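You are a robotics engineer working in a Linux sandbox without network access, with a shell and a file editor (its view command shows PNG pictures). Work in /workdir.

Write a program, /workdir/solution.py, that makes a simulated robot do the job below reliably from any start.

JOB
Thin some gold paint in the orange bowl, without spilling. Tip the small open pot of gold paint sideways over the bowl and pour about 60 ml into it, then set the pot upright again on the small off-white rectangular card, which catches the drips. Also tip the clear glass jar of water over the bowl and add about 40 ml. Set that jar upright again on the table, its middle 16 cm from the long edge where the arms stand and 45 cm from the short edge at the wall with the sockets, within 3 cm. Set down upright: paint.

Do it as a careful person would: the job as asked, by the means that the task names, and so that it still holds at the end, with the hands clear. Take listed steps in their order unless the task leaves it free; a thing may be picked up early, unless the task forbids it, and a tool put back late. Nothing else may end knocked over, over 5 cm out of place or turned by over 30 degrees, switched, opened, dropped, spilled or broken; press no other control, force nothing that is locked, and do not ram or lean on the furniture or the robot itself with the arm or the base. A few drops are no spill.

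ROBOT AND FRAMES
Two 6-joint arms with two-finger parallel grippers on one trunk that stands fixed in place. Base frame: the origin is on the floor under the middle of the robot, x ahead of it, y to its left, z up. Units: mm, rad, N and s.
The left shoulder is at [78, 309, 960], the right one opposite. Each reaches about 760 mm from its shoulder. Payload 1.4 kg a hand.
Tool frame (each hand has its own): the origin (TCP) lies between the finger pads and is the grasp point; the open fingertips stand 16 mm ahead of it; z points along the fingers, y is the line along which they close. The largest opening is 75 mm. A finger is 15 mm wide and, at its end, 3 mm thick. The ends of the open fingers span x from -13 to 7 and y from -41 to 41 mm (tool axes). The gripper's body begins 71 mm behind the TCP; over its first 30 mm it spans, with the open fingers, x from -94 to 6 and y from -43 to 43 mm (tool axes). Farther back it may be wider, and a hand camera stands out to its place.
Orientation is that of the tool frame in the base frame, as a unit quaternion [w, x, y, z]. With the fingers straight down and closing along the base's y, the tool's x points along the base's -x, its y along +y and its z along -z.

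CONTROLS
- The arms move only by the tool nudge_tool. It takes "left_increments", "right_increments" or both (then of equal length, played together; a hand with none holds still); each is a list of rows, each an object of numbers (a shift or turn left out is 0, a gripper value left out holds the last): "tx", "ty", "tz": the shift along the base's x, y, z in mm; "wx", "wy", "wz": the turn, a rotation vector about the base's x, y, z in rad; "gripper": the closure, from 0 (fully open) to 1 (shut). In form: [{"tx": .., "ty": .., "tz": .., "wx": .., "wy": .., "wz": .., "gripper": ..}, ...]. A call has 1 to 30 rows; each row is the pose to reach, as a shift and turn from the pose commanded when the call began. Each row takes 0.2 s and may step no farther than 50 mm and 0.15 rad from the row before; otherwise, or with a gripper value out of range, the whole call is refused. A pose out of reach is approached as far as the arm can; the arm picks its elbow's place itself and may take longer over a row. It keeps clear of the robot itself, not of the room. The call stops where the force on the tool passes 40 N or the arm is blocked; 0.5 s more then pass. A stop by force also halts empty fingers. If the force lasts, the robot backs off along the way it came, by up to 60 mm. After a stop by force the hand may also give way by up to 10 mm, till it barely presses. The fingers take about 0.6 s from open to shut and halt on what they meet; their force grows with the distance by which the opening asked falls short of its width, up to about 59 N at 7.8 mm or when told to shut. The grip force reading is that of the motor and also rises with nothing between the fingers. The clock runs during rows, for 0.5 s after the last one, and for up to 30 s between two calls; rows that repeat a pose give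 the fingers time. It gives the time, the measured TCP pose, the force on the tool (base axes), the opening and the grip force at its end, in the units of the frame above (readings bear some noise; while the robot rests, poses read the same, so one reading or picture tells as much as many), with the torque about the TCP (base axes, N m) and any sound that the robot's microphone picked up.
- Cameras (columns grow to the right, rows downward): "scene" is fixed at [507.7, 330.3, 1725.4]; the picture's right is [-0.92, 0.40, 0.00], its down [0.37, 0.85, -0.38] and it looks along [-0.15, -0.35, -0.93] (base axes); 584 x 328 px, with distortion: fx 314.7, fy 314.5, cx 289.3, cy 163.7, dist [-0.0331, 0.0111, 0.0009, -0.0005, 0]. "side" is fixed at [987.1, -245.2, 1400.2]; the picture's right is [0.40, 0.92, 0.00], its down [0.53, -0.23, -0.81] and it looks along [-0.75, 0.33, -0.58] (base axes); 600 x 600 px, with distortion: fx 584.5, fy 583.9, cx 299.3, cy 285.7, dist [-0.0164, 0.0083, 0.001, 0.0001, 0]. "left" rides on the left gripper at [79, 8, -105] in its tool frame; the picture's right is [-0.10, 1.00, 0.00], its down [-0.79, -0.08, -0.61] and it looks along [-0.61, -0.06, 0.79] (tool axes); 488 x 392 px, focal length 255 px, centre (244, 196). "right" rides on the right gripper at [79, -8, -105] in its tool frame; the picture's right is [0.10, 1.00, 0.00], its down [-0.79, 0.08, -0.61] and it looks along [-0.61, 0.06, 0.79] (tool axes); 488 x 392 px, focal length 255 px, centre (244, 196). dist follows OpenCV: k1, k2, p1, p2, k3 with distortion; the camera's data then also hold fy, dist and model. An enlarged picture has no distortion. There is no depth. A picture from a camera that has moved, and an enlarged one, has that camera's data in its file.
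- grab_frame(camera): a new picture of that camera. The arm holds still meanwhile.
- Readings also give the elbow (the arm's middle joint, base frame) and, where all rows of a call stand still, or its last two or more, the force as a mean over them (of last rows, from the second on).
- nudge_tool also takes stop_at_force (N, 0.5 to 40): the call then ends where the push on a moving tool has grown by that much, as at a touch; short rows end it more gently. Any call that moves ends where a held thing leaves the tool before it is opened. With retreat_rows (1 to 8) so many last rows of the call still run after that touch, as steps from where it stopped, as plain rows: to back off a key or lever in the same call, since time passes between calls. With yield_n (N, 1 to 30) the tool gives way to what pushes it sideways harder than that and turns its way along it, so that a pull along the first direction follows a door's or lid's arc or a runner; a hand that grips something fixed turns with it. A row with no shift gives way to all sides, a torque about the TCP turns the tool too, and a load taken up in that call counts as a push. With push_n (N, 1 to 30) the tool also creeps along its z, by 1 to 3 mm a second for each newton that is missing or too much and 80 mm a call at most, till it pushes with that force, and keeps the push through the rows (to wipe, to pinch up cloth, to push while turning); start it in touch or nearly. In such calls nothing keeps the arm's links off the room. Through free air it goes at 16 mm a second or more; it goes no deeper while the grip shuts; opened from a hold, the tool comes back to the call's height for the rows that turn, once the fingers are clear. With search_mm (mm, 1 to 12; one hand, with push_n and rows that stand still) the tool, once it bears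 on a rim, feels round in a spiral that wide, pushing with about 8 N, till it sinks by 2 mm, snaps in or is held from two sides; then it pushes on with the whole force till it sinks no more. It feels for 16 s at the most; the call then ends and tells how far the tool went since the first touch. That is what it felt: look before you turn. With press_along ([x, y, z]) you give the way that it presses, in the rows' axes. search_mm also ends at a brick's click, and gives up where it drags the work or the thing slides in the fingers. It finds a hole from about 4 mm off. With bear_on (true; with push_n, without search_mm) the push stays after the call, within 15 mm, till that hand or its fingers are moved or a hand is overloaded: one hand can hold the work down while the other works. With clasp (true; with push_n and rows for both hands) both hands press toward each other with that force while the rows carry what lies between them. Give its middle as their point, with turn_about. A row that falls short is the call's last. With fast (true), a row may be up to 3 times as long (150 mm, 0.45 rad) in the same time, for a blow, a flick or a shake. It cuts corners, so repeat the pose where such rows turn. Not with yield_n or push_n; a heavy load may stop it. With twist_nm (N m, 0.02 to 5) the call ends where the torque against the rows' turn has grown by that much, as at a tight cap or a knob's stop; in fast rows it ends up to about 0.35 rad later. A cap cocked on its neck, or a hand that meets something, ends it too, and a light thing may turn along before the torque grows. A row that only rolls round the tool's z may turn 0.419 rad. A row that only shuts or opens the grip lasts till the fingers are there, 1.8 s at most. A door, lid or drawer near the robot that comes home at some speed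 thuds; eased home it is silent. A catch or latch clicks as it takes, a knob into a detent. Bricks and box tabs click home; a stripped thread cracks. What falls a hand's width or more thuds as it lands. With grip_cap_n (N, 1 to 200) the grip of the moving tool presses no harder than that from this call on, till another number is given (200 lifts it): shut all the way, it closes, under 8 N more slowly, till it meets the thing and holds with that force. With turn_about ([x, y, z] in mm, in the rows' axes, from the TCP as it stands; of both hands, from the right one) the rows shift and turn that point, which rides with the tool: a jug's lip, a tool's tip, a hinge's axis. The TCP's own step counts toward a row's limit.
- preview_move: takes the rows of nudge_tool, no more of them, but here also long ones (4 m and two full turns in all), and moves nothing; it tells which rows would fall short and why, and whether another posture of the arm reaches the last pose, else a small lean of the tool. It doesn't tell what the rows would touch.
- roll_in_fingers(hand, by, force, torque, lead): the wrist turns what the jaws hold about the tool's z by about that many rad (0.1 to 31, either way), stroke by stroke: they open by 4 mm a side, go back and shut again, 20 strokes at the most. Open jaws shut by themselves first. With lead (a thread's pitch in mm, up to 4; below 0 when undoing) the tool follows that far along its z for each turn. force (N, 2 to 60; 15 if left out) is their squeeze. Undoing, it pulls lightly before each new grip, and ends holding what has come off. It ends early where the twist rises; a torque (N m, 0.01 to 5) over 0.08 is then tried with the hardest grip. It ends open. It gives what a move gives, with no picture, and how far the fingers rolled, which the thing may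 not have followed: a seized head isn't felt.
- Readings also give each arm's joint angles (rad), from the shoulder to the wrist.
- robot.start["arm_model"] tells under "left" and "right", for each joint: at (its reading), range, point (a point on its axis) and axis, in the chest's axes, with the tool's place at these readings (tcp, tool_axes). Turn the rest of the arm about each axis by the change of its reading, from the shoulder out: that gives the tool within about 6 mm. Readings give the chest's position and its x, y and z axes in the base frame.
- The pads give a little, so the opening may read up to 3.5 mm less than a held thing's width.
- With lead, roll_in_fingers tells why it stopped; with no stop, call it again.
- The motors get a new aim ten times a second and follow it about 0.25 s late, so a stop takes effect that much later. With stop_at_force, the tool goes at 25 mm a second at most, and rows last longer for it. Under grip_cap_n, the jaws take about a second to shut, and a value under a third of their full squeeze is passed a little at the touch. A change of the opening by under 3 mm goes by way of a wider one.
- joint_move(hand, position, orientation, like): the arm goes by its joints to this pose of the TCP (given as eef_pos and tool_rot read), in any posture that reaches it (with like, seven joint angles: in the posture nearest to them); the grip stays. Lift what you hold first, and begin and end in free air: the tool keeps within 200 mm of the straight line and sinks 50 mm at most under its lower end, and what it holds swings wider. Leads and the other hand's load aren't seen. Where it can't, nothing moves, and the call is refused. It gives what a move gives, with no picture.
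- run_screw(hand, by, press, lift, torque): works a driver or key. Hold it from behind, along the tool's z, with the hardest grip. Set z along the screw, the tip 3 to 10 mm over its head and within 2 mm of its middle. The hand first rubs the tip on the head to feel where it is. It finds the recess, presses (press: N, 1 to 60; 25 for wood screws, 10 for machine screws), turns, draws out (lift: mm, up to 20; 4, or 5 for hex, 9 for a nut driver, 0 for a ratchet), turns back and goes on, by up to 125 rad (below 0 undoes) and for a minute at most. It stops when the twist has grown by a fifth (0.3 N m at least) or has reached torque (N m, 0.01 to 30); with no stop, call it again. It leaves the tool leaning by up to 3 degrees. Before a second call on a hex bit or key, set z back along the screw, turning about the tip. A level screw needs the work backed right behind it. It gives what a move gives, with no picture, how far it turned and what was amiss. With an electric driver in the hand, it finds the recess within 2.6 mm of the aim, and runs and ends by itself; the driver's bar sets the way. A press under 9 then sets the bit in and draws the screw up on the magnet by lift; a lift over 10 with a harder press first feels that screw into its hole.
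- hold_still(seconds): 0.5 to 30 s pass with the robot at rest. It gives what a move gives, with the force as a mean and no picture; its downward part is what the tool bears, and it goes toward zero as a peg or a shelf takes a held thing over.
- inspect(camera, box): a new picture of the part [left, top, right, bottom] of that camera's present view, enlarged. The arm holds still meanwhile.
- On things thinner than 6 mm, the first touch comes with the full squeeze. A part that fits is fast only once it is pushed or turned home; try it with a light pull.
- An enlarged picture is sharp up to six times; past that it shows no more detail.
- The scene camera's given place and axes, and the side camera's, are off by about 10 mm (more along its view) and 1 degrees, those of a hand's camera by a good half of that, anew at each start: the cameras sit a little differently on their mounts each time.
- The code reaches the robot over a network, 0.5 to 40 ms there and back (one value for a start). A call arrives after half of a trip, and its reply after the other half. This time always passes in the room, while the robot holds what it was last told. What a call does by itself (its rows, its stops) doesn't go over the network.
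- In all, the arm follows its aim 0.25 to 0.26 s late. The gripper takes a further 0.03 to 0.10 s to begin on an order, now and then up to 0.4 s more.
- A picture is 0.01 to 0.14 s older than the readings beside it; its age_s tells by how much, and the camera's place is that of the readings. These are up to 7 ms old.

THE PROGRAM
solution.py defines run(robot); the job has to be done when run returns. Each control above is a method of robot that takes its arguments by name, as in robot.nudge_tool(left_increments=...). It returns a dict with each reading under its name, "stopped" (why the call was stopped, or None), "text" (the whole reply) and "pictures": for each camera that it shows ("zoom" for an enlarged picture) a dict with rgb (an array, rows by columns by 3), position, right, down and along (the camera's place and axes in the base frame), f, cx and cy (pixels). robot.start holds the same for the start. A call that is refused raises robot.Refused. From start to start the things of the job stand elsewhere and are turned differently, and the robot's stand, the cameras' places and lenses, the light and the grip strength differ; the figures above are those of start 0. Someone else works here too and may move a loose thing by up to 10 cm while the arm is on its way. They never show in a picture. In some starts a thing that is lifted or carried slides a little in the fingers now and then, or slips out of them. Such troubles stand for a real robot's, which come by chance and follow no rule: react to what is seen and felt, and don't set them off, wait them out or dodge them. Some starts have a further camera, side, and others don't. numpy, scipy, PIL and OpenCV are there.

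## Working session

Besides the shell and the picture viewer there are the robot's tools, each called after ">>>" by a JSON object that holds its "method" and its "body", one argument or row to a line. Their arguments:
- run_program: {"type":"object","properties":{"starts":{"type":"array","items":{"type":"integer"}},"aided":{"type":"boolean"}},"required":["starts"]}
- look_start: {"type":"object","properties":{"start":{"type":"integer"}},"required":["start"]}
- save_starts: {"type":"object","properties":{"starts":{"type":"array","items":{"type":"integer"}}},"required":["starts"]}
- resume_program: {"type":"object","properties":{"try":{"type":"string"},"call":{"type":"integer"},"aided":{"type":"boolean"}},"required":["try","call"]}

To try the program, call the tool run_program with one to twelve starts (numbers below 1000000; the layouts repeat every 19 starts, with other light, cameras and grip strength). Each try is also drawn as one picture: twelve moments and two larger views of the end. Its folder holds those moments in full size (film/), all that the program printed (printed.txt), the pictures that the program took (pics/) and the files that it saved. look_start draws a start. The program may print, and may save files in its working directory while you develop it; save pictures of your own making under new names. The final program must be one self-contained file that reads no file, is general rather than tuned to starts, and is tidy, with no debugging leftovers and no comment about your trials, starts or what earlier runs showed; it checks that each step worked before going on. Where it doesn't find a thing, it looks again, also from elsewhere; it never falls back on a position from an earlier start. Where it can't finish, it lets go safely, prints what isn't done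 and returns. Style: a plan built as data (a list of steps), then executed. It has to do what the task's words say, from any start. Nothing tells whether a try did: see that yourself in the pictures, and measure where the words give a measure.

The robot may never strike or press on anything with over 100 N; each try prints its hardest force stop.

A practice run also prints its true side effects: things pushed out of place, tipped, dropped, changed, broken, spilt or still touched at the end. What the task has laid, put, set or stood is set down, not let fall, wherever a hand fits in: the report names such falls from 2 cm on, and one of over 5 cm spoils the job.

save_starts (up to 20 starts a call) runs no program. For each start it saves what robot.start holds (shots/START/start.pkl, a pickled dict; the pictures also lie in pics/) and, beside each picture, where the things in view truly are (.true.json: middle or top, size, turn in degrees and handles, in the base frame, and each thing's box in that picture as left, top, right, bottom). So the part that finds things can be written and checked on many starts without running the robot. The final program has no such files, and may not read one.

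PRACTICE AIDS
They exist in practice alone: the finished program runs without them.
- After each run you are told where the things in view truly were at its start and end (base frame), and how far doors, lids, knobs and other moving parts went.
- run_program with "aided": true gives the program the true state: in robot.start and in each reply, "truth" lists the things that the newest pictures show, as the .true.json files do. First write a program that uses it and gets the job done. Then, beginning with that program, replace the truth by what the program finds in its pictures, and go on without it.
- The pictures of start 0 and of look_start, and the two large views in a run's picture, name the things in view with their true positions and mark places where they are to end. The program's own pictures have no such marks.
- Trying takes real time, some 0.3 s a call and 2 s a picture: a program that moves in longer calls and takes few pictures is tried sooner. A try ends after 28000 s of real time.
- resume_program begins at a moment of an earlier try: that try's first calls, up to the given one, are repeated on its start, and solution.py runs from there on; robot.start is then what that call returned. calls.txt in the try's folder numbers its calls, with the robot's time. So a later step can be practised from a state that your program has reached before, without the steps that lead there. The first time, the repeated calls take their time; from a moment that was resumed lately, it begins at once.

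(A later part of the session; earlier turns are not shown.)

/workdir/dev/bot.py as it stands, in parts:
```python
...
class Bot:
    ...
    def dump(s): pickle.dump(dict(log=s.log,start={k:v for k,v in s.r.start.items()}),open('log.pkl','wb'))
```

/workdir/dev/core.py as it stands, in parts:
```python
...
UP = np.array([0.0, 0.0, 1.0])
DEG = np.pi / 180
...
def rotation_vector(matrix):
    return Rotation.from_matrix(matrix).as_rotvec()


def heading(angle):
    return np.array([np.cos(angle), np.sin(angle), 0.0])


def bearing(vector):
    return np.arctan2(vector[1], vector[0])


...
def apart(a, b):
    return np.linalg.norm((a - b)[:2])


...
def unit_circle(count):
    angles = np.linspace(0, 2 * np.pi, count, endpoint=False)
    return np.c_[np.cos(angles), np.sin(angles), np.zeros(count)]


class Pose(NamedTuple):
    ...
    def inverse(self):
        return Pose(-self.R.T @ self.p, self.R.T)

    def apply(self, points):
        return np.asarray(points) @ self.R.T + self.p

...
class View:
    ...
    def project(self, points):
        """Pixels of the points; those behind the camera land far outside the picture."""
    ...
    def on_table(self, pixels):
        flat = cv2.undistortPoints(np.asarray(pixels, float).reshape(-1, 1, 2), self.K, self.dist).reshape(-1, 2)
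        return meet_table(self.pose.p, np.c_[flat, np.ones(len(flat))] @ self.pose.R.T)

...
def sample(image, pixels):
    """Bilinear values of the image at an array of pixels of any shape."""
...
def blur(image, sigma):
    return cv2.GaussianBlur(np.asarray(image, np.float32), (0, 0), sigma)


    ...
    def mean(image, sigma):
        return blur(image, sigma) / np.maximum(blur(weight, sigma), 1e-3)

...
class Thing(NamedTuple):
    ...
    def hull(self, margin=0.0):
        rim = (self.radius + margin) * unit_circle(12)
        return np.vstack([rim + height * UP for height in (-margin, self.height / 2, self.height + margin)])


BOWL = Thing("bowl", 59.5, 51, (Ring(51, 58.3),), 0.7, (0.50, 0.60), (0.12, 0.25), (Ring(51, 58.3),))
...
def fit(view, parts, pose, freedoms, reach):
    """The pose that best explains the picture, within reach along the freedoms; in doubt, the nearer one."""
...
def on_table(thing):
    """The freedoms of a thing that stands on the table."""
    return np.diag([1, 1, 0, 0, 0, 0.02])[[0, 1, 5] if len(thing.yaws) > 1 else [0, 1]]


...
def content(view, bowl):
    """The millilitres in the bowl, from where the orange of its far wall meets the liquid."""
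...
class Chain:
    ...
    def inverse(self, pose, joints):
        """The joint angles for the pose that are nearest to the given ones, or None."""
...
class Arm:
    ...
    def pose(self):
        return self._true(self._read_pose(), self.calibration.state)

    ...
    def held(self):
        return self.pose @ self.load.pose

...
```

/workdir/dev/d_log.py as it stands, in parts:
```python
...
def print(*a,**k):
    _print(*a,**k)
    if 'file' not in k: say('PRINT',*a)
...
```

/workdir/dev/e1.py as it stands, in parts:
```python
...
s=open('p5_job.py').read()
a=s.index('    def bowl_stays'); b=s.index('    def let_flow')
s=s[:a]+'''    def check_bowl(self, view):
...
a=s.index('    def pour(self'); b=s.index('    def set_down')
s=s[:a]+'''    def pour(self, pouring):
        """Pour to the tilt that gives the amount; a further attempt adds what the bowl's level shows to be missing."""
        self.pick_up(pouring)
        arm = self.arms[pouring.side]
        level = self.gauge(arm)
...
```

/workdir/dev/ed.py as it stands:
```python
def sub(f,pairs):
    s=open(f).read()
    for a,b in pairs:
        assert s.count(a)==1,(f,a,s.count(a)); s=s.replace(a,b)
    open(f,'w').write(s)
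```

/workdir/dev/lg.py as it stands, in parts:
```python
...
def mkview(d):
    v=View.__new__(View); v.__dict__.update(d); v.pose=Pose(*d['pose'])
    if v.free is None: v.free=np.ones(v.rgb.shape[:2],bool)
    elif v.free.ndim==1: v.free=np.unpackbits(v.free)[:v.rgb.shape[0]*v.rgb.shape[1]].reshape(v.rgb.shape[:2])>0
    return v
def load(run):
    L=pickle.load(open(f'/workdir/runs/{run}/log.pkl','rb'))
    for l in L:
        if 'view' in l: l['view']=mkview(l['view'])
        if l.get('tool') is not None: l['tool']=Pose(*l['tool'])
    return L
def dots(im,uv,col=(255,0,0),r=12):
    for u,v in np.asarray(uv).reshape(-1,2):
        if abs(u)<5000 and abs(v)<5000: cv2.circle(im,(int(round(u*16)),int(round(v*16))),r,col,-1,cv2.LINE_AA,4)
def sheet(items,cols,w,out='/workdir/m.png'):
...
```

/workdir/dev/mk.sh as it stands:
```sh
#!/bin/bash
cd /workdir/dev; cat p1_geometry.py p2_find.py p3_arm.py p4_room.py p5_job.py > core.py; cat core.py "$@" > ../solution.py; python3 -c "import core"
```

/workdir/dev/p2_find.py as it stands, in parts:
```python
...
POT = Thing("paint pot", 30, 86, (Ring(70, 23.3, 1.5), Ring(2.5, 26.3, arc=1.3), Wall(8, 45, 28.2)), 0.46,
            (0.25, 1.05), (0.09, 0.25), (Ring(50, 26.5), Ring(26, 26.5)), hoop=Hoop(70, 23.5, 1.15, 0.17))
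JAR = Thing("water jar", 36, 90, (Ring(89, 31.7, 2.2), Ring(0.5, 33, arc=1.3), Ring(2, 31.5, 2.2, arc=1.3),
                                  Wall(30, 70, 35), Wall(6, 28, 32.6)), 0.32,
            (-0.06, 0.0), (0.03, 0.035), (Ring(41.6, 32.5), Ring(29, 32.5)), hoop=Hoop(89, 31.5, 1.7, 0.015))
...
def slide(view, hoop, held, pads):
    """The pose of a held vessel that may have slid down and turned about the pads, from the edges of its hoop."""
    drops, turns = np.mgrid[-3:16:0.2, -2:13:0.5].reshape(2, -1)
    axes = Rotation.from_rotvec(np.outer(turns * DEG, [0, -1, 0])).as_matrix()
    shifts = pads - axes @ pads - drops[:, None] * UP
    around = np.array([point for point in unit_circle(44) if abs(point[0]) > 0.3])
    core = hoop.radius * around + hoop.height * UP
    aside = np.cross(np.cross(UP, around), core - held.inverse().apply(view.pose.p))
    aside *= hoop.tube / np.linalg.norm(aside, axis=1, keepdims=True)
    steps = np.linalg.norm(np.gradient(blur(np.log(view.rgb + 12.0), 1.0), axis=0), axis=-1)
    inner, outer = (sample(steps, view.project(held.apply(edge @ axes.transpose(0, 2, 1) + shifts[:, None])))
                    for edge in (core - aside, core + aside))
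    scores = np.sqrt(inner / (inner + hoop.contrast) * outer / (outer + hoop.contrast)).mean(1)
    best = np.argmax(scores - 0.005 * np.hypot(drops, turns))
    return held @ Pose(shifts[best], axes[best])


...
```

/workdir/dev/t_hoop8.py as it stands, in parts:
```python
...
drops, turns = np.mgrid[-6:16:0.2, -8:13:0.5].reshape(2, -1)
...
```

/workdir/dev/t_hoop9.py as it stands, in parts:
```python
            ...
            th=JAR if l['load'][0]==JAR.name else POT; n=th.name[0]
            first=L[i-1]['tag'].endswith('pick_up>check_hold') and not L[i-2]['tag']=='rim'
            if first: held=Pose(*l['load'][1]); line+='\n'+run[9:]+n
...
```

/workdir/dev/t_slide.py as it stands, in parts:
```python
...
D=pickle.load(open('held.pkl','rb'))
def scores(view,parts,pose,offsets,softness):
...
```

View /workdir/m.png

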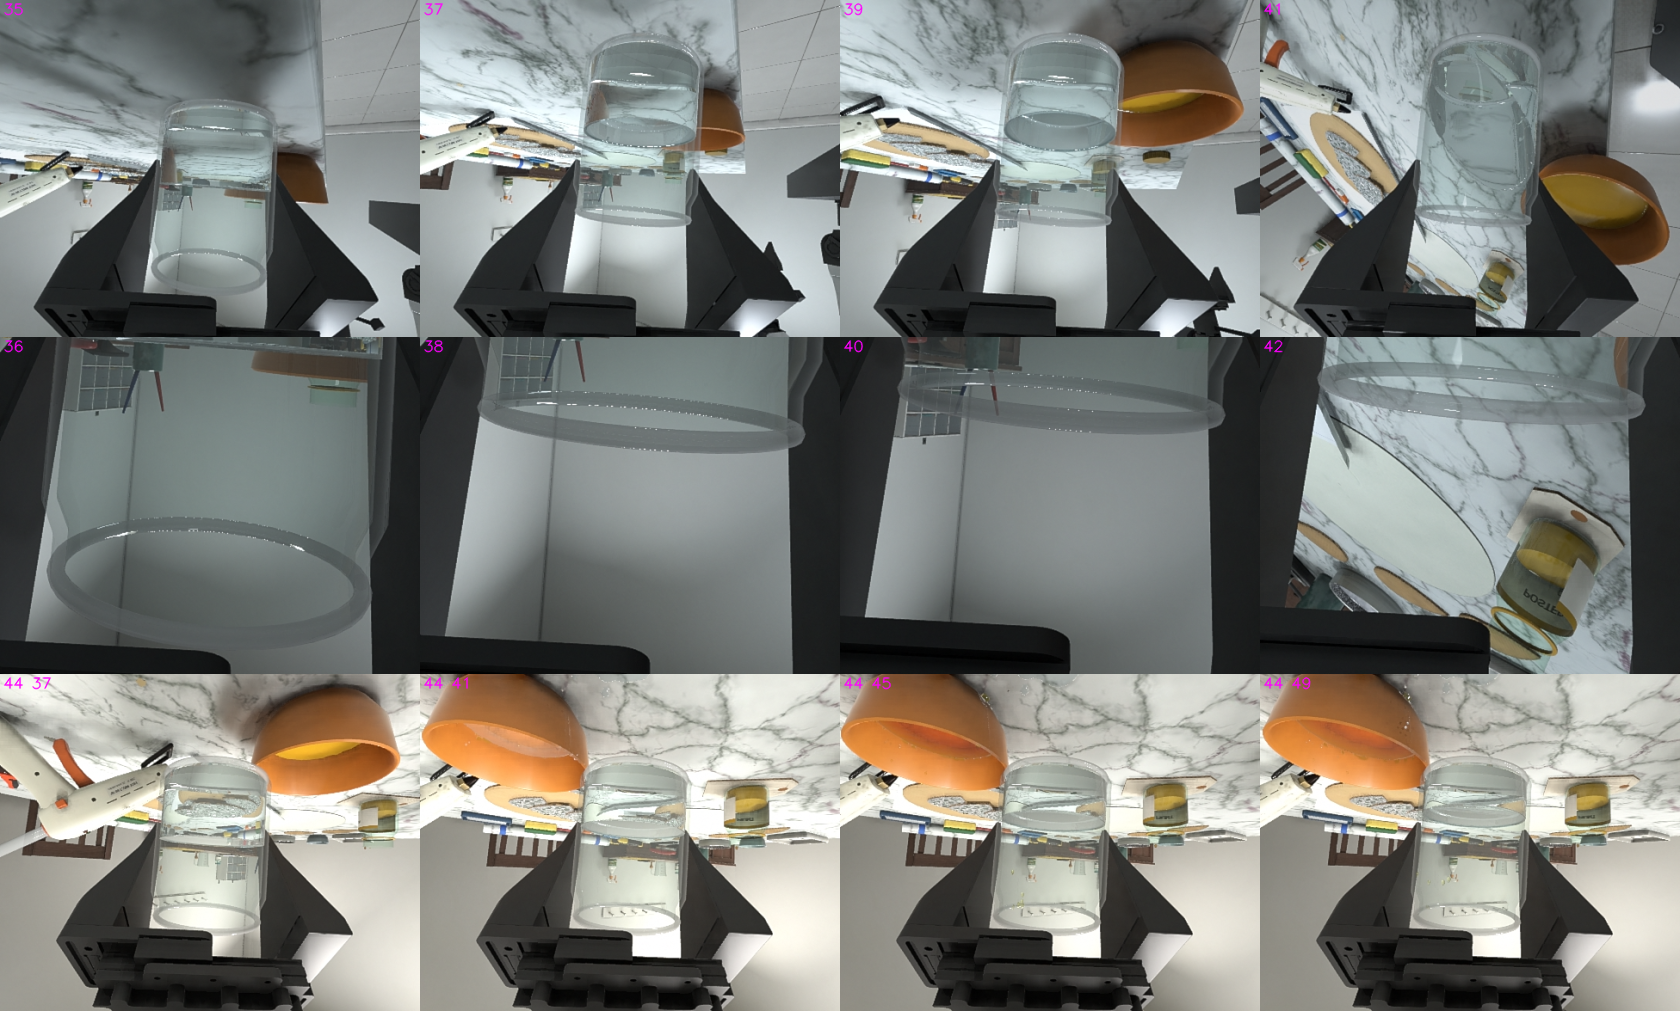

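```bash
cd /workdir/dev; cat > e5.py <<'E'
from ed import sub
sub('p2_find.py',[
('np.mgrid[-3:16:0.2, -2:13:0.5]','np.mgrid[-3:40:0.2, -2:13:0.5]'),
('scores - 0.005 * np.hypot(drops, turns)','scores - 0.005 * np.hypot(drops, turns).clip(0, 20)'),
])
E
python3 e5.py; ./mk.sh; cat > t_hoop10.py <<'E'
from lg import *
import sys,glob,time,inspect,core
src=inspect.getsource(slide).replace("    return held @","    S=scores - 0.005 * np.hypot(drops, turns).clip(0, 20); far=abs(drops-drops[best])>6; INFO[:]=drops[best],turns[best],scores[best],S[best]-S[far].max(),drops[far][S[far].argmax()]\n    return held @")
INFO=[]; exec(src)
for f in sorted(glob.glob('../runs/01[78]_*')):
    run=f.split('/')[-1]; L=load(run); line=''; mm={}
    for i,l in enumerate(L):
        if l['tag']=='rim':
            th=JAR if l['load'][0]==JAR.name else POT; n=th.name[0]
            first=L[i-1]['tag'].endswith('pick_up>check_hold') and not L[i-2]['tag']=='rim'
            if first: held=Pose(*l['load'][1])
            t=time.process_time(); held=slide(l['view'],th.hoop,held,held.inverse().p); t=time.process_time()-t
            mm[n]=min(mm.get(n,9),INFO[3])
            if abs(INFO[0])>2.2 or abs(INFO[1])>1.2 or INFO[3]<0.1: line+=' %s%d(%.1f %.1f s%.2f m%.2f@%.0f)'%(n,i,*INFO)
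    print(run[4:],{k:round(v,2) for k,v in mm.items()},line)
print(t)
E
python3 t_hoop10.py
cat > t_wl.py <<'E'
from lg import *
import sys,glob
H=np.arange(15,50,0.25)
def water(view,held,r,c):
    eye=view.pose.p; out=[]
    steps = np.linalg.norm(np.gradient(blur(np.log(view.rgb + 12.0), 0.7), axis=0), axis=-1)
    for off,span in ((0,60),(180,50)):
        around=np.array([heading(bearing(eye-held.p)+t) for t in (off+np.linspace(-span,span,41))*DEG])
        v=sample(steps,view.project(held.apply(H[:,None]*UP)[:,None]+r*around)); out.append((v/(v+c)).mean(1))
    return out
items=[]; D=[]
for f in sorted(glob.glob('../runs/01[78]_*')):
    run=f.split('/')[-1]; L=load(run); n=0
    if run.endswith('46'): continue
    for i,l in enumerate(L):
        if l['side']=='right' and l['load'] and l['tag'].endswith('gauge>check_hold') and n<4:
            n+=1; r=L[i+1]; h0=Pose(*r['load'][1]); h=slide(r['view'],JAR.hoop,h0,h0.inverse().p); held=l['tool']@h
            D.append((f'{run[2:3]}{run[9:]} {i}',dict(vars(l['view']),pose=tuple(l['view'].pose)),tuple(held)))
            v=l['view']; a,b=water(v,held,32.5,0.1); s=a+b; k=s.argmax()
            print(D[-1][0],'near %.1f far %.1f both %.2f m %.2f'%(H[a.argmax()],H[b.argmax()],H[k],s[k]-s[abs(H-H[k])>2].max()))
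            c=v.project(held.apply(32*UP)).astype(int); im=cv2.resize(v.rgb[c[1]-50:c[1]+50,c[0]-85:c[0]+85],None,fx=3,fy=3,interpolation=cv2.INTER_CUBIC)
            dots(im,(v.project(held.apply(H[k]*UP)+32.5*unit_circle(24))-(c-(85,50))+0.5)*3-0.5,(255,0,0),24); items.append((D[-1][0],im))
pickle.dump(D,open('wl.pkl','wb'))
sheet(items,5,330)
E
python3 t_wl.py
```

```text
start41 {'p': np.float64(0.39), 'w': np.float64(0.22)} 
start43 {'p': np.float64(0.22), 'w': np.float64(0.18)}  p20(2.2 1.5 s0.58 m0.47@8) w32(1.8 4.0 s0.54 m0.22@39) w51(-1.0 -1.5 s0.42 m0.18@8)
start49 {'p': np.float64(0.39), 'w': np.float64(0.07)}  p20(0.8 3.0 s0.61 m0.52@17) w41(1.0 3.5 s0.83 m0.32@38) w43(0.0 0.0 s0.64 m0.07@40)
start54 {'p': np.float64(0.36), 'w': np.float64(0.15)}  p20(1.8 3.0 s0.58 m0.36@17) p22(-0.4 4.0 s0.56 m0.45@16) w36(2.2 3.0 s0.75 m0.25@12)
start62 {'p': np.float64(0.43), 'w': np.float64(0.0)}  w40(36.0 -1.0 s0.67 m0.00@0)
start72 {'p': np.float64(0.27), 'w': np.float64(0.06)}  w39(-0.6 0.0 s0.69 m0.08@35) w45(-1.4 -0.5 s0.72 m0.06@32) w53(0.8 2.0 s0.60 m0.16@40) w55(0.0 0.0 s0.59 m0.07@36)
start42 {'p': np.float64(0.34), 'w': np.float64(0.13)} 
start44 {'p': np.float64(0.38), 'w': np.float64(0.14)} 
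start46 {'p': np.float64(0.35), 'w': np.float64(0.19)}  w38(30.2 -0.5 s0.80 m0.39@37)
start48 {'p': np.float64(0.27), 'w': np.float64(0.1)} 
start52 {'p': np.float64(0.55)} 
start53 {'p': np.float64(0.3), 'w': np.float64(0.11)}  p23(1.4 3.5 s0.63 m0.53@10)
0.12367108499999802
741 33 near 41.8 far 42.0 both 41.75 m 0.24
741 37 near 45.5 far 30.2 both 43.25 m 0.05
743 41 near 34.2 far 25.8 both 40.25 m 0.03
743 45 near 39.5 far 31.5 both 45.50 m 0.10
743 48 near 25.2 far 26.0 both 25.75 m 0.15
749 36 near 41.8 far 27.8 both 41.75 m 0.07
749 40 near 40.2 far 37.0 both 29.50 m 0.12
754 33 near 40.8 far 41.8 both 41.00 m 0.17
754 37 near 29.0 far 49.8 both 29.25 m 0.07
762 33 near 41.5 far 42.0 both 41.50 m 0.32
762 37 near 49.5 far 43.2 both 43.25 m 0.05
772 48 near 41.2 far 43.5 both 41.50 m 0.23
772 52 near 48.2 far 47.8 both 48.00 m 0.17
842 37 near 41.5 far 42.0 both 42.00 m 0.08
842 41 near 36.0 far 41.0 both 36.25 m 0.05
842 45 near 44.8 far 29.5 both 29.00 m 0.02
844 37 near 45.2 far 41.8 both 41.25 m 0.14
844 41 near 44.0 far 37.2 both 42.25 m 0.04
844 45 near 42.5 far 29.2 both 29.00 m 0.04
844 49 near 41.0 far 26.0 both 37.25 m 0.03
848 37 near 40.8 far 42.0 both 40.75 m 0.06
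848 41 near 48.5 far 35.8 both 48.00 m 0.04
848 45 near 47.8 far 42.0 both 47.25 m 0.04
853 42 near 37.2 far 30.8 both 40.75 m 0.06
853 46 near 44.0 far 37.2 both 19.50 m 0.02
853 50 near 44.0 far 37.0 both 28.50 m 0.07
```

View /workdir/m.png

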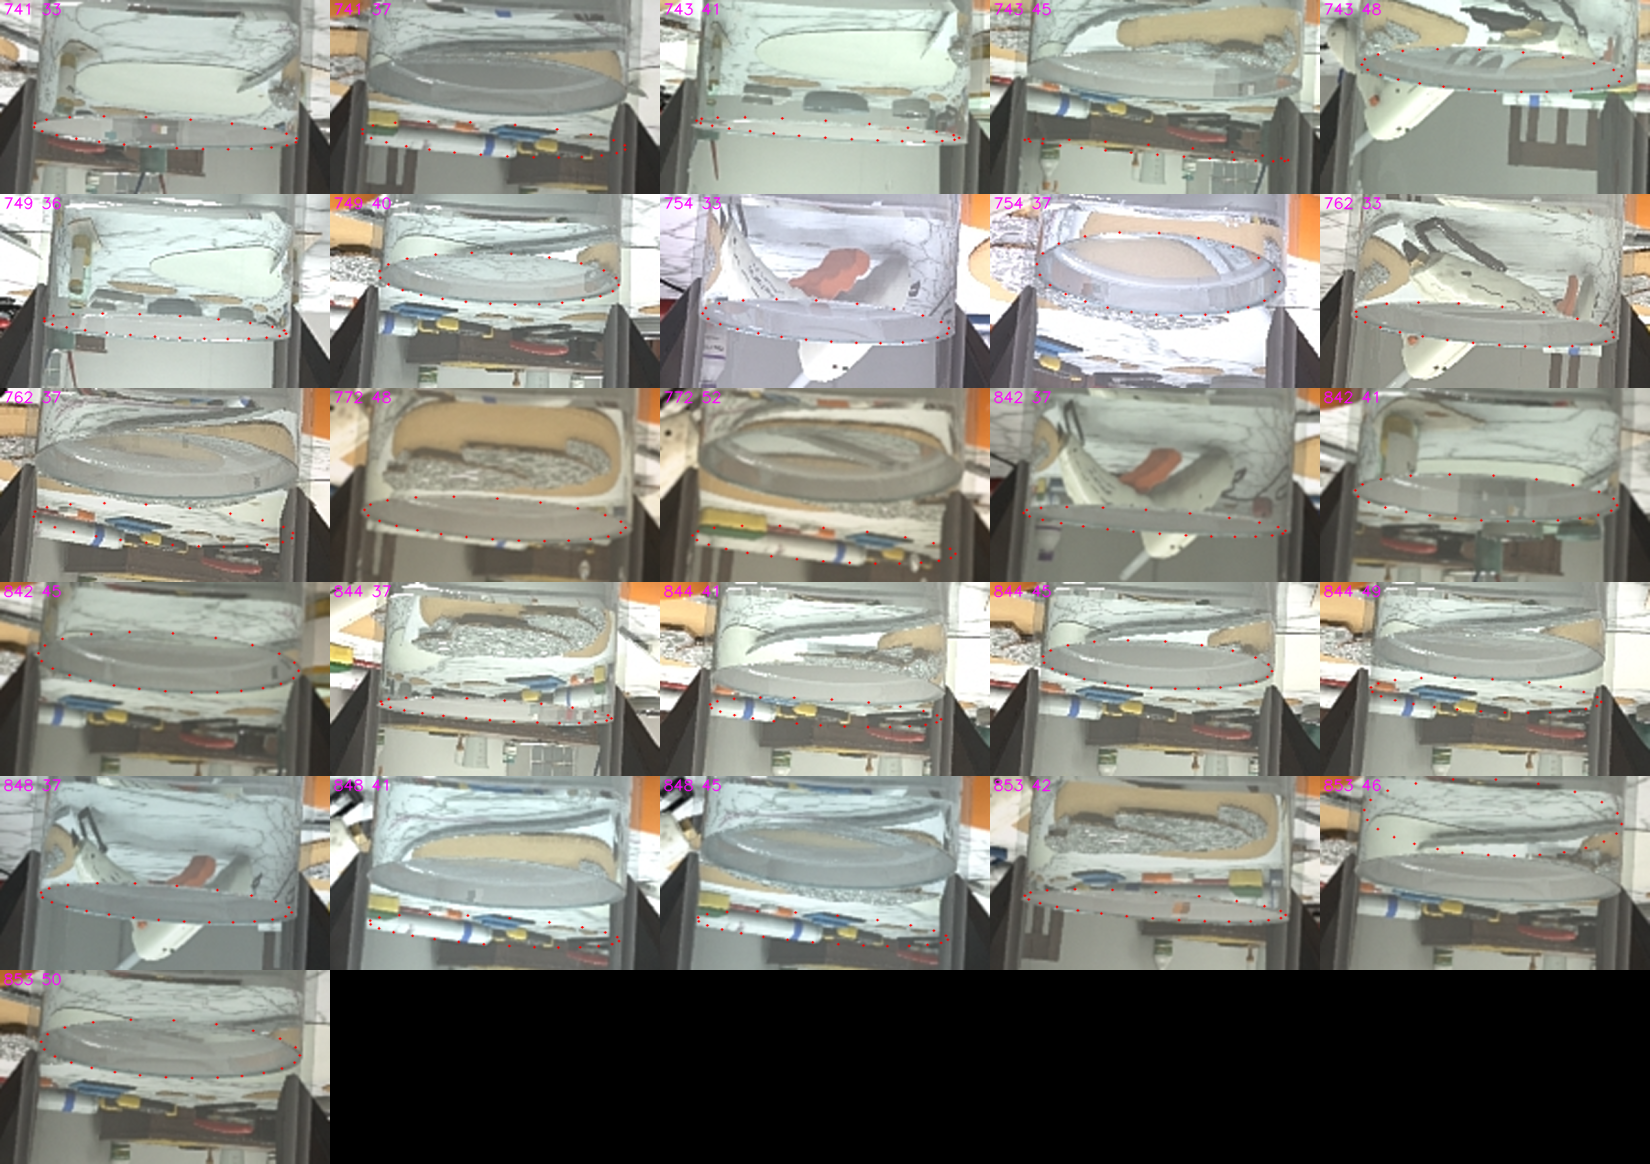

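```bash
cd /workdir/dev; cat > t_hoop11.py <<'E'
from lg import *
import sys,glob,time
drops, turns = np.mgrid[-3:40:0.2, -2:13:0.5].reshape(2, -1)
def slide2(view, hoop, held, pads, cf, k):
    axes = Rotation.from_rotvec(np.outer(turns * DEG, [0, -1, 0])).as_matrix()
    shifts = pads - axes @ pads - drops[:, None] * UP
    around = unit_circle(44)
    core = hoop.radius * around + hoop.height * UP
    aside = np.cross(np.cross(UP, around), core - held.inverse().apply(view.pose.p))
    aside *= hoop.tube / np.linalg.norm(aside, axis=1, keepdims=True)
    gy,gx = np.gradient(blur(np.log(view.rgb + 12.0), 1.0), axis=(0,1))
    steps = np.maximum(np.linalg.norm(gy,axis=-1)-k*np.linalg.norm(gx,axis=-1),0)
    busy = blur(np.linalg.norm(gx,axis=-1),4)
    E = [steps/(steps+hoop.contrast*cf), (lambda s:s/(s+hoop.contrast*cf+k*4*busy))(np.linalg.norm(gy,axis=-1))]
    m=abs(around[:,0])>0.3
    P=[view.project(held.apply(edge[m] @ axes.transpose(0, 2, 1) + shifts[:, None])) for edge in (core - aside, core + aside)]
    out=[]
    for e in E:
        e=e.astype(np.float32)
        out.append(np.sqrt(sample(e,P[0])*sample(e,P[1])).mean(1)- 0.004 * np.hypot(drops, turns))
    return out
M={}
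PAR=[(1,0),(1,0.5),(1,1.0),(0.6,1.0)]
for f in sorted(glob.glob('../runs/01[78]_*')):
    run=f.split('/')[-1]; L=load(run)
    for i,l in enumerate(L):
        if l['tag']=='rim':
            th=JAR if l['load'][0]==JAR.name else POT; n=th.name[0]
            first=L[i-1]['tag'].endswith('pick_up>check_hold') and not L[i-2]['tag']=='rim'
            if first: held=Pose(*l['load'][1])
            if run.endswith('46') and i>42: continue
            new=slide(l['view'],th.hoop,held,held.inverse().p) if (run[9:],i) not in (('62',40),('43',51)) else held
            d=held.inverse()@new; pads=held.inverse().p; d0,t0=-(d.apply(pads)-pads)[2],-rotation_vector(d.R)[1]/DEG
            near=(abs(turns-t0)<1.1)&(abs(drops-d0)<1.1); mid=(abs(turns-t0)>2.1)|(abs(drops-d0)>2.5); far=abs(drops-d0)>6
            for p in PAR:
                for j,S in enumerate(slide2(l['view'],th.hoop,held,pads,*p)):
                    M.setdefault((n,p,j),[]).append((S[near].max()-S[mid].max(),S[near].max()-S[far].max(),S[near].max()))
            held=new
for k,v in sorted(M.items()): v=np.array(v); print(k,np.percentile(v[:,0],[0,2,10,50]).round(2),np.percentile(v[:,1],[0,2,10,50]).round(2),v[:,2].mean().round(2))
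E
python3 t_hoop11.py
cat > t_wl2.py <<'E'
from lg import *
D=pickle.load(open('wl.pkl','rb'))
H=np.arange(18,48,0.25)
def water(view,held,r,c,w,d):
    around=unit_circle(72); around=around[abs(around@heading(bearing(view.pose.p-held.p)))>0.5]
    sh=blur(np.log(view.rgb+12.0),0.6)
    px=view.project(held.apply(H[:,None]*UP)[:,None]+r*around)
    out=np.sign(around@(held.p-view.pose.p))[:,None]*[0,d]
    ins,outs=sample(sh,px-out),sample(sh,px+out)
    step=np.linalg.norm(ins-outs,axis=-1); mess=np.linalg.norm(ins-np.median(ins,1,keepdims=True),axis=-1)
    return (step/(step+w*mess+c)).mean(1)
for P in [(32.5,0.03,1,1.5),(32.5,0.03,2,1.5),(32.5,0.03,4,1.5),(32.5,0.1,2,1.5),(32.5,0.03,2,1.0),(32.5,0.03,2,2.0),(33,0.03,2,1.5),(32,0.03,2,1.5)]:
    o=[]
    for t,v,h in D:
        s=water(mkview(v),Pose(*h),*P); k=s.argmax(); o.append((H[k],s[k]-s[abs(H-H[k])>2].max()))
    o=np.array(o); print(P,' '.join('%.1f'%x for x in o[:,0]),np.sort(o[:,1])[[0,1,2,12]].round(2))
print([t for t,*_ in D])
E
python3 t_wl2.py
```

```text
('p', (0.6, 1.0), 0) [-0.02  0.02  0.04  0.13] [0.26 0.28 0.32 0.5 ] 0.64
('p', (0.6, 1.0), 1) [0.02 0.04 0.06 0.12] [0.21 0.22 0.25 0.38] 0.55
('p', (1, 0), 0) [0.02 0.04 0.06 0.12] [0.2  0.25 0.29 0.42] 0.6
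('p', (1, 0), 1) [0.02 0.04 0.06 0.12] [0.2  0.25 0.29 0.42] 0.6
('p', (1, 0.5), 0) [0.01 0.04 0.06 0.13] [0.24 0.26 0.29 0.44] 0.57
('p', (1, 0.5), 1) [0.02 0.04 0.06 0.12] [0.2  0.23 0.26 0.39] 0.54
('p', (1, 1.0), 0) [-0.    0.03  0.05  0.13] [0.24 0.26 0.29 0.44] 0.54
('p', (1, 1.0), 1) [0.02 0.04 0.06 0.12] [0.2  0.21 0.24 0.36] 0.49
('w', (0.6, 1.0), 0) [0.   0.07 0.11 0.23] [0.13 0.14 0.18 0.34] 0.57
('w', (0.6, 1.0), 1) [-0.    0.04  0.08  0.15] [0.12 0.12 0.18 0.25] 0.42
('w', (1, 0), 0) [0.03 0.06 0.1  0.2 ] [0.04 0.09 0.13 0.29] 0.67
('w', (1, 0), 1) [0.03 0.06 0.1  0.2 ] [0.04 0.09 0.13 0.29] 0.67
('w', (1, 0.5), 0) [0.02 0.07 0.12 0.23] [0.08 0.13 0.17 0.34] 0.59
('w', (1, 0.5), 1) [0.   0.05 0.09 0.18] [0.12 0.13 0.19 0.27] 0.49
('w', (1, 1.0), 0) [0.   0.07 0.11 0.22] [0.13 0.14 0.18 0.32] 0.51
('w', (1, 1.0), 1) [-0.    0.04  0.08  0.15] [0.11 0.12 0.18 0.24] 0.4
(32.5, 0.03, 1, 1.5) 41.8 30.0 40.8 27.8 25.5 41.8 29.2 41.0 29.5 41.8 28.8 41.5 28.2 42.0 36.0 29.0 41.5 33.2 29.2 25.8 40.8 36.0 29.0 40.8 34.5 28.5 [0.04 0.06 0.06 0.12]
(32.5, 0.03, 2, 1.5) 41.8 30.0 40.8 28.0 25.5 41.8 29.2 41.0 29.5 41.8 28.8 41.5 28.2 42.0 36.0 29.5 41.5 33.2 29.0 26.2 41.5 36.0 29.0 41.0 34.5 28.5 [0.05 0.05 0.05 0.14]
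(32.5, 0.03, 4, 1.5) 41.8 30.0 40.8 28.0 25.5 41.8 29.2 41.2 29.8 41.8 28.8 41.5 28.2 41.8 36.0 29.5 41.5 33.2 29.0 26.2 41.5 36.0 29.0 41.0 34.5 28.5 [0.03 0.04 0.04 0.13]
(32.5, 0.1, 2, 1.5) 41.8 30.0 40.5 27.8 25.5 41.8 29.2 41.0 29.8 41.8 28.8 41.5 28.2 42.0 36.0 29.5 41.5 33.2 29.0 26.0 40.8 36.0 29.0 41.0 34.5 28.5 [0.02 0.04 0.05 0.12]
(32.5, 0.03, 2, 1.0) 41.8 30.0 40.5 28.0 25.8 41.8 29.5 41.0 29.2 41.8 28.8 41.5 28.0 42.0 36.5 29.2 41.5 33.2 29.0 25.8 40.8 35.8 28.8 40.8 34.8 28.5 [0.01 0.02 0.04 0.16]
(32.5, 0.03, 2, 2.0) 41.5 30.2 40.8 27.8 25.8 42.0 29.5 41.2 30.0 41.8 29.0 41.5 28.2 41.8 36.0 29.2 41.5 33.2 29.5 26.0 41.2 36.0 29.0 41.0 34.8 28.5 [0.04 0.05 0.05 0.14]
(33, 0.03, 2, 1.5) 41.8 30.0 40.8 28.0 25.5 41.8 29.2 41.0 29.5 41.8 28.8 41.5 28.2 42.0 36.2 29.5 41.5 34.8 29.0 26.0 41.2 36.0 28.8 41.0 34.8 28.8 [0.01 0.06 0.08 0.15]
(32, 0.03, 2, 1.5) 41.5 30.2 40.8 27.8 25.5 41.5 29.2 41.8 30.0 41.5 29.0 41.5 21.0 42.0 36.0 29.5 41.5 33.2 29.2 26.0 40.8 35.8 29.0 40.8 34.5 28.5 [0.01 0.04 0.06 0.14]
['741 33', '741 37', '743 41', '743 45', '743 48', '749 36', '749 40', '754 33', '754 37', '762 33', '762 37', '772 48', '772 52', '842 37', '842 41', '842 45', '844 37', '844 41', '844 45', '844 49', '848 37', '848 41', '848 45', '853 42', '853 46', '853 50']
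```

```bash
cd /workdir/dev; cat > t_a.py <<'E'
from lg import *
import glob
items=[]
for f in sorted(glob.glob('../runs/01[678]_*')):
    run=f.split('/')[-1]; L=load(run)
    for i,l in enumerate(L):
        if l.get('side')=='left' and l['load'] and 'check_hold' in l['tag'] and ('gauge' in l['tag'] or 'level' in l['tag']) and 'bowl' in l['places']:
            v=l['view']; b=Pose(*l['places']['bowl'])
            hid=np.zeros(v.free.shape,np.uint8); cv2.fillConvexPoly(hid,cv2.convexHull(v.project((l['tool']@Pose(*l['load'][1])).apply(POT.hull(2))).round().astype(np.int32)),1); v.free=v.free&(hid==0)
            o=[content(v,b)]; t=''
            for r in (4.5,9,21):
                s=fit(v,BOWL.parts,b,on_table(BOWL),r); o.append(content(v,s.pose)); t+=' %.1f/%.2f'%(apart(s.pose.p,b.p),s.score)
            if max(o)>0: print(run[2:],i,np.round(o),t)
            else: print(run[2:],i,'empty',t) if s.score<0.7 else None
            if s.score<0.7 and len(items)<6: im=v.rgb.copy(); dots(im,v.project(b.apply(58.3*unit_circle(40)+51*UP)),(0,0,255)); items.append((f'{run[2:]} {i}',im))
sheet(items,3,480)
E
python3 t_a.py
```

```text
6_start114 18 [59. 59. 59. 59.]  0.4/0.97 0.4/0.97 0.4/0.97
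6_start126 18 [58. 67. 67. 67.]  2.9/0.92 2.9/0.92 2.9/0.92
6_start47 13 empty  2.3/0.61 2.3/0.61 2.3/0.61
6_start47 18 [53. 50. 50. 50.]  1.8/0.93 1.8/0.93 1.8/0.93
6_start83 18 [43. 46. 46. 46.]  4.0/0.78 4.0/0.78 4.0/0.78
6_start96 18 [55. 56. 56. 56.]  4.5/0.88 4.5/0.88 4.5/0.88
7_start41 17 [54. 71. 71. 71.]  5.6/0.87 5.6/0.87 5.6/0.87
7_start43 17 [67. 62. 62. 62.]  1.7/0.89 1.7/0.89 1.7/0.89
7_start49 13 empty  2.9/0.69 2.9/0.69 2.9/0.69
7_start49 17 [59. 60. 60. 60.]  3.6/0.81 3.6/0.81 3.6/0.81
7_start54 17 [62. 62. 62. 62.]  3.6/0.95 3.6/0.95 3.6/0.95
7_start62 17 [60. 65. 65. 65.]  3.0/0.74 3.0/0.74 3.0/0.74
7_start72 23 [58. 62. 62. 62.]  1.5/0.96 1.5/0.96 1.5/0.96
8_start42 17 [48. 56. 56. 56.]  4.3/0.97 4.3/0.97 4.3/0.97
8_start42 21 [55. 65. 65. 65.]  3.7/0.96 3.7/0.96 3.7/0.96
8_start44 17 [41. 40. 40. 40.]  0.7/0.95 0.7/0.95 0.7/0.95
8_start44 21 [58. 62. 62. 62.]  2.0/0.93 2.0/0.93 2.0/0.93
8_start46 19 [47. 48. 48. 48.]  1.4/0.98 1.4/0.98 1.4/0.98
8_start46 23 [60. 60. 60. 60.]  1.6/0.97 1.6/0.97 1.6/0.97
8_start48 17 [56. 53. 53. 53.]  2.3/0.97 2.3/0.97 2.3/0.97
8_start48 21 [65. 67. 67. 67.]  1.3/0.96 1.3/0.96 1.3/0.96
8_start53 17 empty  6.2/0.24 7.7/0.32 25.2/0.43
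8_start53 19 empty  1.1/0.37 1.1/0.37 1.1/0.37
8_start53 22 [47. 52. 52. 52.]  3.9/0.94 3.9/0.94 3.9/0.94
8_start53 26 [56. 58. 58. 58.]  2.3/0.96 2.3/0.96 2.3/0.96
```

View /workdir/m.png

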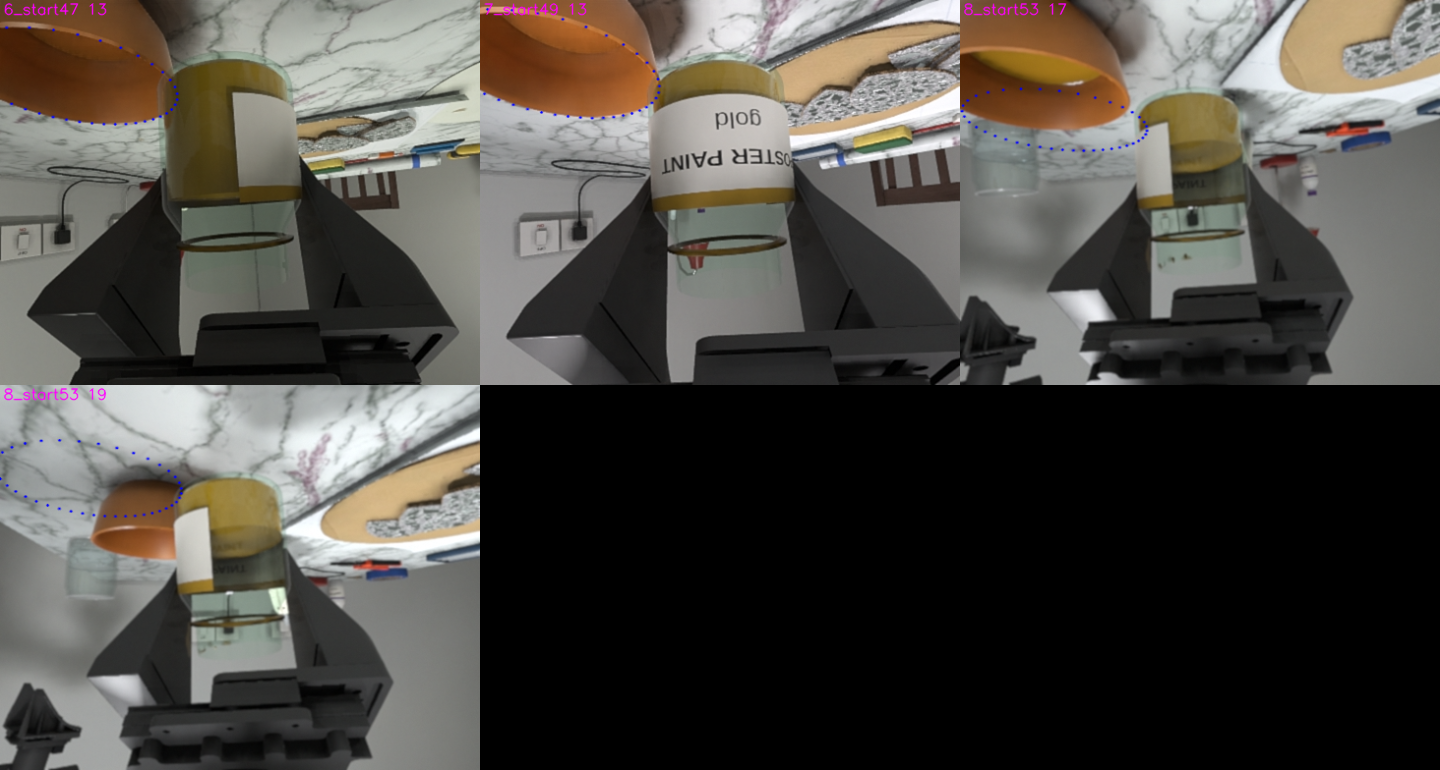

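```bash
cd /workdir; awk '/POURED paint/{f=1} f' runs/018_start53/log.txt | head -40 | cut -c1-190
```

```text
 377 125.1   POURED paint pot asked 77.0 got 76.8
 383 127.2   move l 6 [598. -24. 860.] err [ -0.6   2.3 -16.4] lat 0.2 [1.7 1.  0.4] F [10.4, -4.7, -3.7] 57.5
 387 127.2 look 17 pour>gauge>check_hold 9 True gap 57.5 ves [597.2 -21.2 857.3] 1.9 [([600.0, -25.0, 877.0], 2)]
 394 127.2   SLIDE drop 0.8 turn 1.0 tilt 0.9 z 856.5
 394 127.2   fit spot ['bowl'] 21 [17.8 17.8  0. ] 0.42
 394 127.2   fit spot ['bowl'] 12 [  2.4 -13.6   0. ] 0.62
 394 127.2   fit spot ['bowl'] 12 [-9.2  9.2  0. ] 0.71
 394 127.2   fit spot ['bowl'] 12 [12.   9.8  0. ] 0.37
 394 127.2   fit spot ['bowl'] 12 [-6.9 11.3  0. ] 0.37
 394 127.2 PRINT Trouble in the step 'pour 60 ml of paint into the bowl': the bowl seems to have been moved.
 394 127.2 RECOVER
 399 132.7   move l 3 [598. -25. 874.] err [-0.8  0.8 -2.7] lat -0.5 [ 0.4  0.1 -0. ] F [-0.8, 0.0, -2.6] 57.5
 405 135.4   move l 4 [584.  35. 880.] err [1.5 1.2 3.7] lat 1.8 [ 0.2 -0.7  0.3] F [-13.1, 4.7, -3.0] 57.5
 410 135.4 look 19 pour>gauge>check_hold 9 True gap 57.5 ves [582.5  38.1 876.8] 0.7 [([555.0, 47.0, 848.0], 5)]
 417 135.4   SLIDE drop -0.0 turn 0.0 tilt 0.7 z 876.8
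 417 135.4   fit spot ['bowl'] 21 [0.7 0.9 0. ] 0.37
 417 135.4   fit spot ['bowl'] 12 [-0.2  0.7  0. ] 0.49
 417 135.4   fit spot ['bowl'] 12 [ 6.  -7.1  0. ] 0.64
 417 135.4   fit spot ['bowl'] 12 [-0.2  0.6  0. ] 0.41
 417 135.4   fit spot ['bowl'] 12 [  0. -12.   0.] 0.22
 417 135.4   fit glimpse ['bowl'] 21 [0.7 0.9 0. ] 0.37
 417 135.4 PRINT Trouble in the step 'pour 60 ml of paint into the bowl': the bowl seems to have been moved.
 417 135.4 RECOVER
 423 141.2   move l 3 [585.  34. 885.] err [ 1.6 -1.4  9.1] lat 0.9 [ 0.2 -0.9 -0.1] F [-4.3, 1.0, -1.2] 57.5
 425 142.2 HUNT bowl
 436 147.0   move l 20 [431. 409. 948.] err [ 3.9 -1.4  1.6] lat -2.5 [ 0.2  0.1 -0.5] F [2.4, 1.1, -2.9] 57.5
 483 147.0 note {'water jar': array([ 418.8, -269.2]), 'card': array([475.8, 257.8]), 'bowl': array([519.6, -90.9])}
 555 181.7   move l 20 [471.  -0. 882.] err [0.1 1.1 5.1] lat 1.2 [-0.4 -0.2 -0.1] F [-3.6, 5.2, -2.0] 57.5
 560 181.7 look 22 pour>gauge>check_hold 10 True gap 57.5 ves [467.8  -2.4 878.9] 0.7 [([462.0, 1.0, 877.0], 4)]
 565 181.7   SLIDE drop 1.4 turn 3.5 tilt 3.9 z 877.3
 565 181.7   fit spot ['bowl'] 21 [-1.5  3.6  0. ] 0.94
 565 181.7   CONTENT 51.6
 567 181.7   stance [ 7.8 45. ] radial -40
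 576 187.0   move l 5 [527. -82. 889.] err [ 2.2 -0.  10.6] lat -0.1 [-0.1 -0.6 -0.1] F [7.7, -8.0, -0.2] 57.5
 587 190.4   move l 14 [510. -99. 873.] err [-1.5 -0.  -1.6] lat 1.1 [ 0.6 -0.3 -0.1] F [-3.2, 2.3, -2.0] 57.5
 590 190.4 look 24 pour>let_flow>aim_at_bowl>check_hold 11 True gap 57.5 ves [ 504.  -102.6  871.3] 44.2 [([496.0, -99.0, 871.0], 44)]
 595 190.4   SLIDE drop -0.0 turn 0.5 tilt 43.9 z 871.3
 595 190.4   fit spot ['bowl'] 21 [ 0.6 -3.2  0. ] 0.99
 602 193.9   move l 6 [ 512. -104.  877.] err [ 0.7 -0.5  6.9] lat -4.3 [-0.  -0.9  0.1] F [-1.0, -0.8, -0.6] 57.5
 621 198.5   move l 20 [ 512. -103.  864.] err [-0.3 -0.5  4.6] lat -3.2 [ 0.2 -0.8 -0. ] F [-3.8, 1.9, -0.6] 57.5
```

```bash
cd /workdir/dev; cat > t_a.py <<'E'
from lg import *
import glob
np.set_printoptions(precision=2,suppress=True,linewidth=170)
M=pickle.load(open('../runs/018_start53/moves.pkl','rb'))
k=[i for i,m in enumerate(M) if 'gauge' in m['who'] and m['side']=='left']
for i in range(k[1]-1,k[1]+4):
    m=M[i]; print(m['who'],'\n',m['path'],'\n got',m['got'],'trim',m['trim'])
E
python3 t_a.py; grep -n "" ../runs/018_start53/calls.txt | sed -n '56,66p' | cut -c1-200; python3 - <<'E'
import pickle,numpy as np
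s=pickle.load(open('/workdir/shots/0/start.pkl','rb')); print(np.round(s['arm_model']['left']['range'],2).tolist())
E
```

```text
pour>let_flow>hold_upright 
 [[ 0.78  1.14  0.57  0.94  1.81 -0.85]
 [ 0.77  1.11  0.61  0.92  1.77 -0.83]
 [ 0.75  1.08  0.66  0.87  1.71 -0.79]
 [ 0.73  1.04  0.74  0.82  1.63 -0.75]
 [ 0.7   1.    0.81  0.75  1.54 -0.69]
 [ 0.67  0.97  0.89  0.68  1.44 -0.63]
 [ 0.64  0.94  0.97  0.6   1.35 -0.57]
 [ 0.61  0.92  1.03  0.52  1.27 -0.51]
 [ 0.6   0.9   1.08  0.46  1.22 -0.47]
 [ 0.58  0.9   1.11  0.42  1.18 -0.43]
 [ 0.58  0.89  1.12  0.41  1.17 -0.42]
 [ 0.58  0.89  1.12  0.41  1.17 -0.42]] 
 got [ 0.58  0.93  1.1   0.41  1.18 -0.43] trim [ 0.    0.02 -0.01 -0.    0.01 -0.01]
pour>gauge>travel 
 [[ 0.58  0.92  1.09  0.44  1.18 -0.43]
 [ 0.58  0.91  1.07  0.46  1.18 -0.43]
 [ 0.55  0.97  0.97  0.52  1.14 -0.48]
 [ 0.48  1.11  0.7   0.69  1.06 -0.57]
 [ 0.45  1.24  0.44  0.84  1.02 -0.62]
 [ 0.45  1.24  0.44  0.84  1.02 -0.62]] 
 got [ 0.45  1.28  0.4   0.86  1.04 -0.62] trim [ 0.    0.02 -0.01 -0.    0.01 -0.01]
recover>hold_upright 
 [[ 0.45  1.28  0.37  0.88  1.04 -0.62]
 [ 0.45  1.3   0.32  0.92  1.04 -0.62]
 [ 0.45  1.3   0.32  0.92  1.04 -0.62]] 
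 got [ 0.45  1.29  0.34  0.91  1.04 -0.63] trim [ 0.  0. -0. -0.  0. -0.]
pour>gauge>travel 
 [[ 0.43  1.13  0.64  0.76  1.04 -0.63]
 [ 0.39  0.99  0.92  0.64  1.02 -0.64]
 [ 0.37  0.93  1.02  0.59  1.02 -0.65]
 [ 0.37  0.93  1.02  0.59  1.02 -0.65]] 
 got [ 0.36  0.92  1.03  0.59  1.03 -0.65] trim [ 0.  0. -0. -0.  0. -0.]
recover>hold_upright 
 [[ 0.36  0.93  1.02  0.59  1.02 -0.65]
 [ 0.36  0.93  1.02  0.59  1.02 -0.65]
 [ 0.36  0.93  1.02  0.59  1.02 -0.65]] 
 got [ 0.37  0.92  1.    0.61  1.03 -0.65] trim [ 0.  0. -0. -0.  0. -0.]
56:56 132.7 s nudge_tool
57:57 133.7 s hold_still
58:58 135.4 s nudge_tool
59:59 135.4 s grab_frame
60:60 138.6 s inspect
61:61 140.1 s hold_still
62:62 141.2 s nudge_tool
63:63 142.2 s hold_still
64:64 147.0 s nudge_tool
65:65 147.0 s grab_frame
66:66 147.0 s inspect
[[-2.58, 3.02], [-1.54, 2.06], [0.0, 0.0], [0.03, 3.05], [-1.54, 1.54], [0.03, 3.11], [-2.06, 2.06]]
```

```bash
cd /workdir/dev; cat > t_a.py <<'E'
from lg import *
import glob
S={}
for f in sorted(glob.glob('../runs/01[5678]_*')):
    M=pickle.load(open(f+'/moves.pkl','rb'))
    for m in M:
        p=m['path']
        if len(p)<2: continue
        d=abs(np.diff(p,axis=0)); who='>'.join(m['who'].split('>')[-2:])
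        S.setdefault((m['held'],who),[]).append((d[:,:3].max(),d[:,3:].max(),p[:,2].min(),np.abs(np.diff(np.vstack([p[:1],p])[:,:3],2,axis=0)).max()))
for k,v in sorted(S.items()):
    v=np.array(v)
    if len(v)>5: print(k,len(v),'big',np.percentile(v[:,0],[50,90,100]).round(2),'wrist',np.percentile(v[:,1],[50,90,100]).round(2),'elbow',np.percentile(v[:,2],[0,10,50]).round(2),'acc',np.percentile(v[:,3],[50,90,100]).round(2))
E
python3 t_a.py
```

```text
(False, 'find_wall>travel') 46 big [0.05 0.09 0.1 ] wrist [0.14 0.18 0.2 ] elbow [1.27 1.33 1.65] acc [0.03 0.05 0.06]
(False, 'look_down>travel') 183 big [0.11 0.14 0.2 ] wrist [0.03 0.18 0.22] elbow [0.68 0.97 1.6 ] acc [0.06 0.11 0.17]
(False, 'lower>release') 46 big [0.05 0.06 0.07] wrist [0.03 0.04 0.08] elbow [1.85 2.01 2.35] acc [0.02 0.03 0.03]
(False, 'park>travel') 130 big [0.1  0.13 0.14] wrist [0.06 0.15 0.19] elbow [1.18 1.45 1.64] acc [0.04 0.07 0.12]
(False, 'pick_up') 141 big [0.04 0.05 0.06] wrist [0.03 0.06 0.07] elbow [1.4  1.93 2.48] acc [0.03 0.04 0.06]
(False, 'pick_up>travel') 50 big [0.14 0.19 0.25] wrist [0.21 0.27 0.28] elbow [0.93 1.28 1.84] acc [0.09 0.14 0.22]
(False, 'set_down>pick_up') 6 big [0.04 0.04 0.04] wrist [0.02 0.03 0.03] elbow [2.23 2.27 2.38] acc [0.04 0.04 0.04]
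(True, 'aim_at_bowl>tip') 55 big [0.04 0.06 0.07] wrist [0.09 0.09 0.1 ] elbow [0.45 0.66 1.44] acc [0.02 0.02 0.02]
(True, 'aim_at_bowl>travel') 55 big [0.07 0.14 0.39] wrist [0.09 0.14 0.21] elbow [0.48 0.78 1.79] acc [0.04 0.11 0.28]
(True, 'gauge>travel') 106 big [0.1  0.19 0.32] wrist [0.08 0.12 0.19] elbow [0.44 0.82 1.87] acc [0.06 0.18 0.37]
(True, 'let_flow>hold_upright') 53 big [0.07 0.09 0.1 ] wrist [0.1  0.12 0.13] elbow [0.34 0.54 1.38] acc [0.03 0.04 0.05]
(True, 'let_flow>tip') 159 big [0.03 0.08 0.1 ] wrist [0.04 0.1  0.12] elbow [0.3  0.62 1.18] acc [0.02 0.07 0.1 ]
(True, 'lower>release') 46 big [0. 0. 0.] wrist [0. 0. 0.] elbow [1.85 2.   2.34] acc [0. 0. 0.]
(True, 'park>travel') 9 big [0.08 0.11 0.11] wrist [0.07 0.13 0.13] elbow [1.02 1.75 1.93] acc [0.05 0.09 0.09]
(True, 'pick_up') 91 big [0.   0.07 0.07] wrist [0.  0.1 0.1] elbow [1.3  1.83 2.32] acc [0.   0.05 0.05]
(True, 'recover>hold_upright') 15 big [0.01 0.06 0.06] wrist [0.02 0.09 0.11] elbow [0.32 1.36 2.07] acc [0.01 0.04 0.06]
(True, 'set_down>lower') 88 big [0.02 0.03 0.04] wrist [0.03 0.04 0.11] elbow [1.84 1.99 2.33] acc [0.02 0.03 0.04]
(True, 'set_down>travel') 70 big [0.11 0.15 0.21] wrist [0.08 0.16 0.18] elbow [0.52 1.   2.  ] acc [0.09 0.14 0.2 ]
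```

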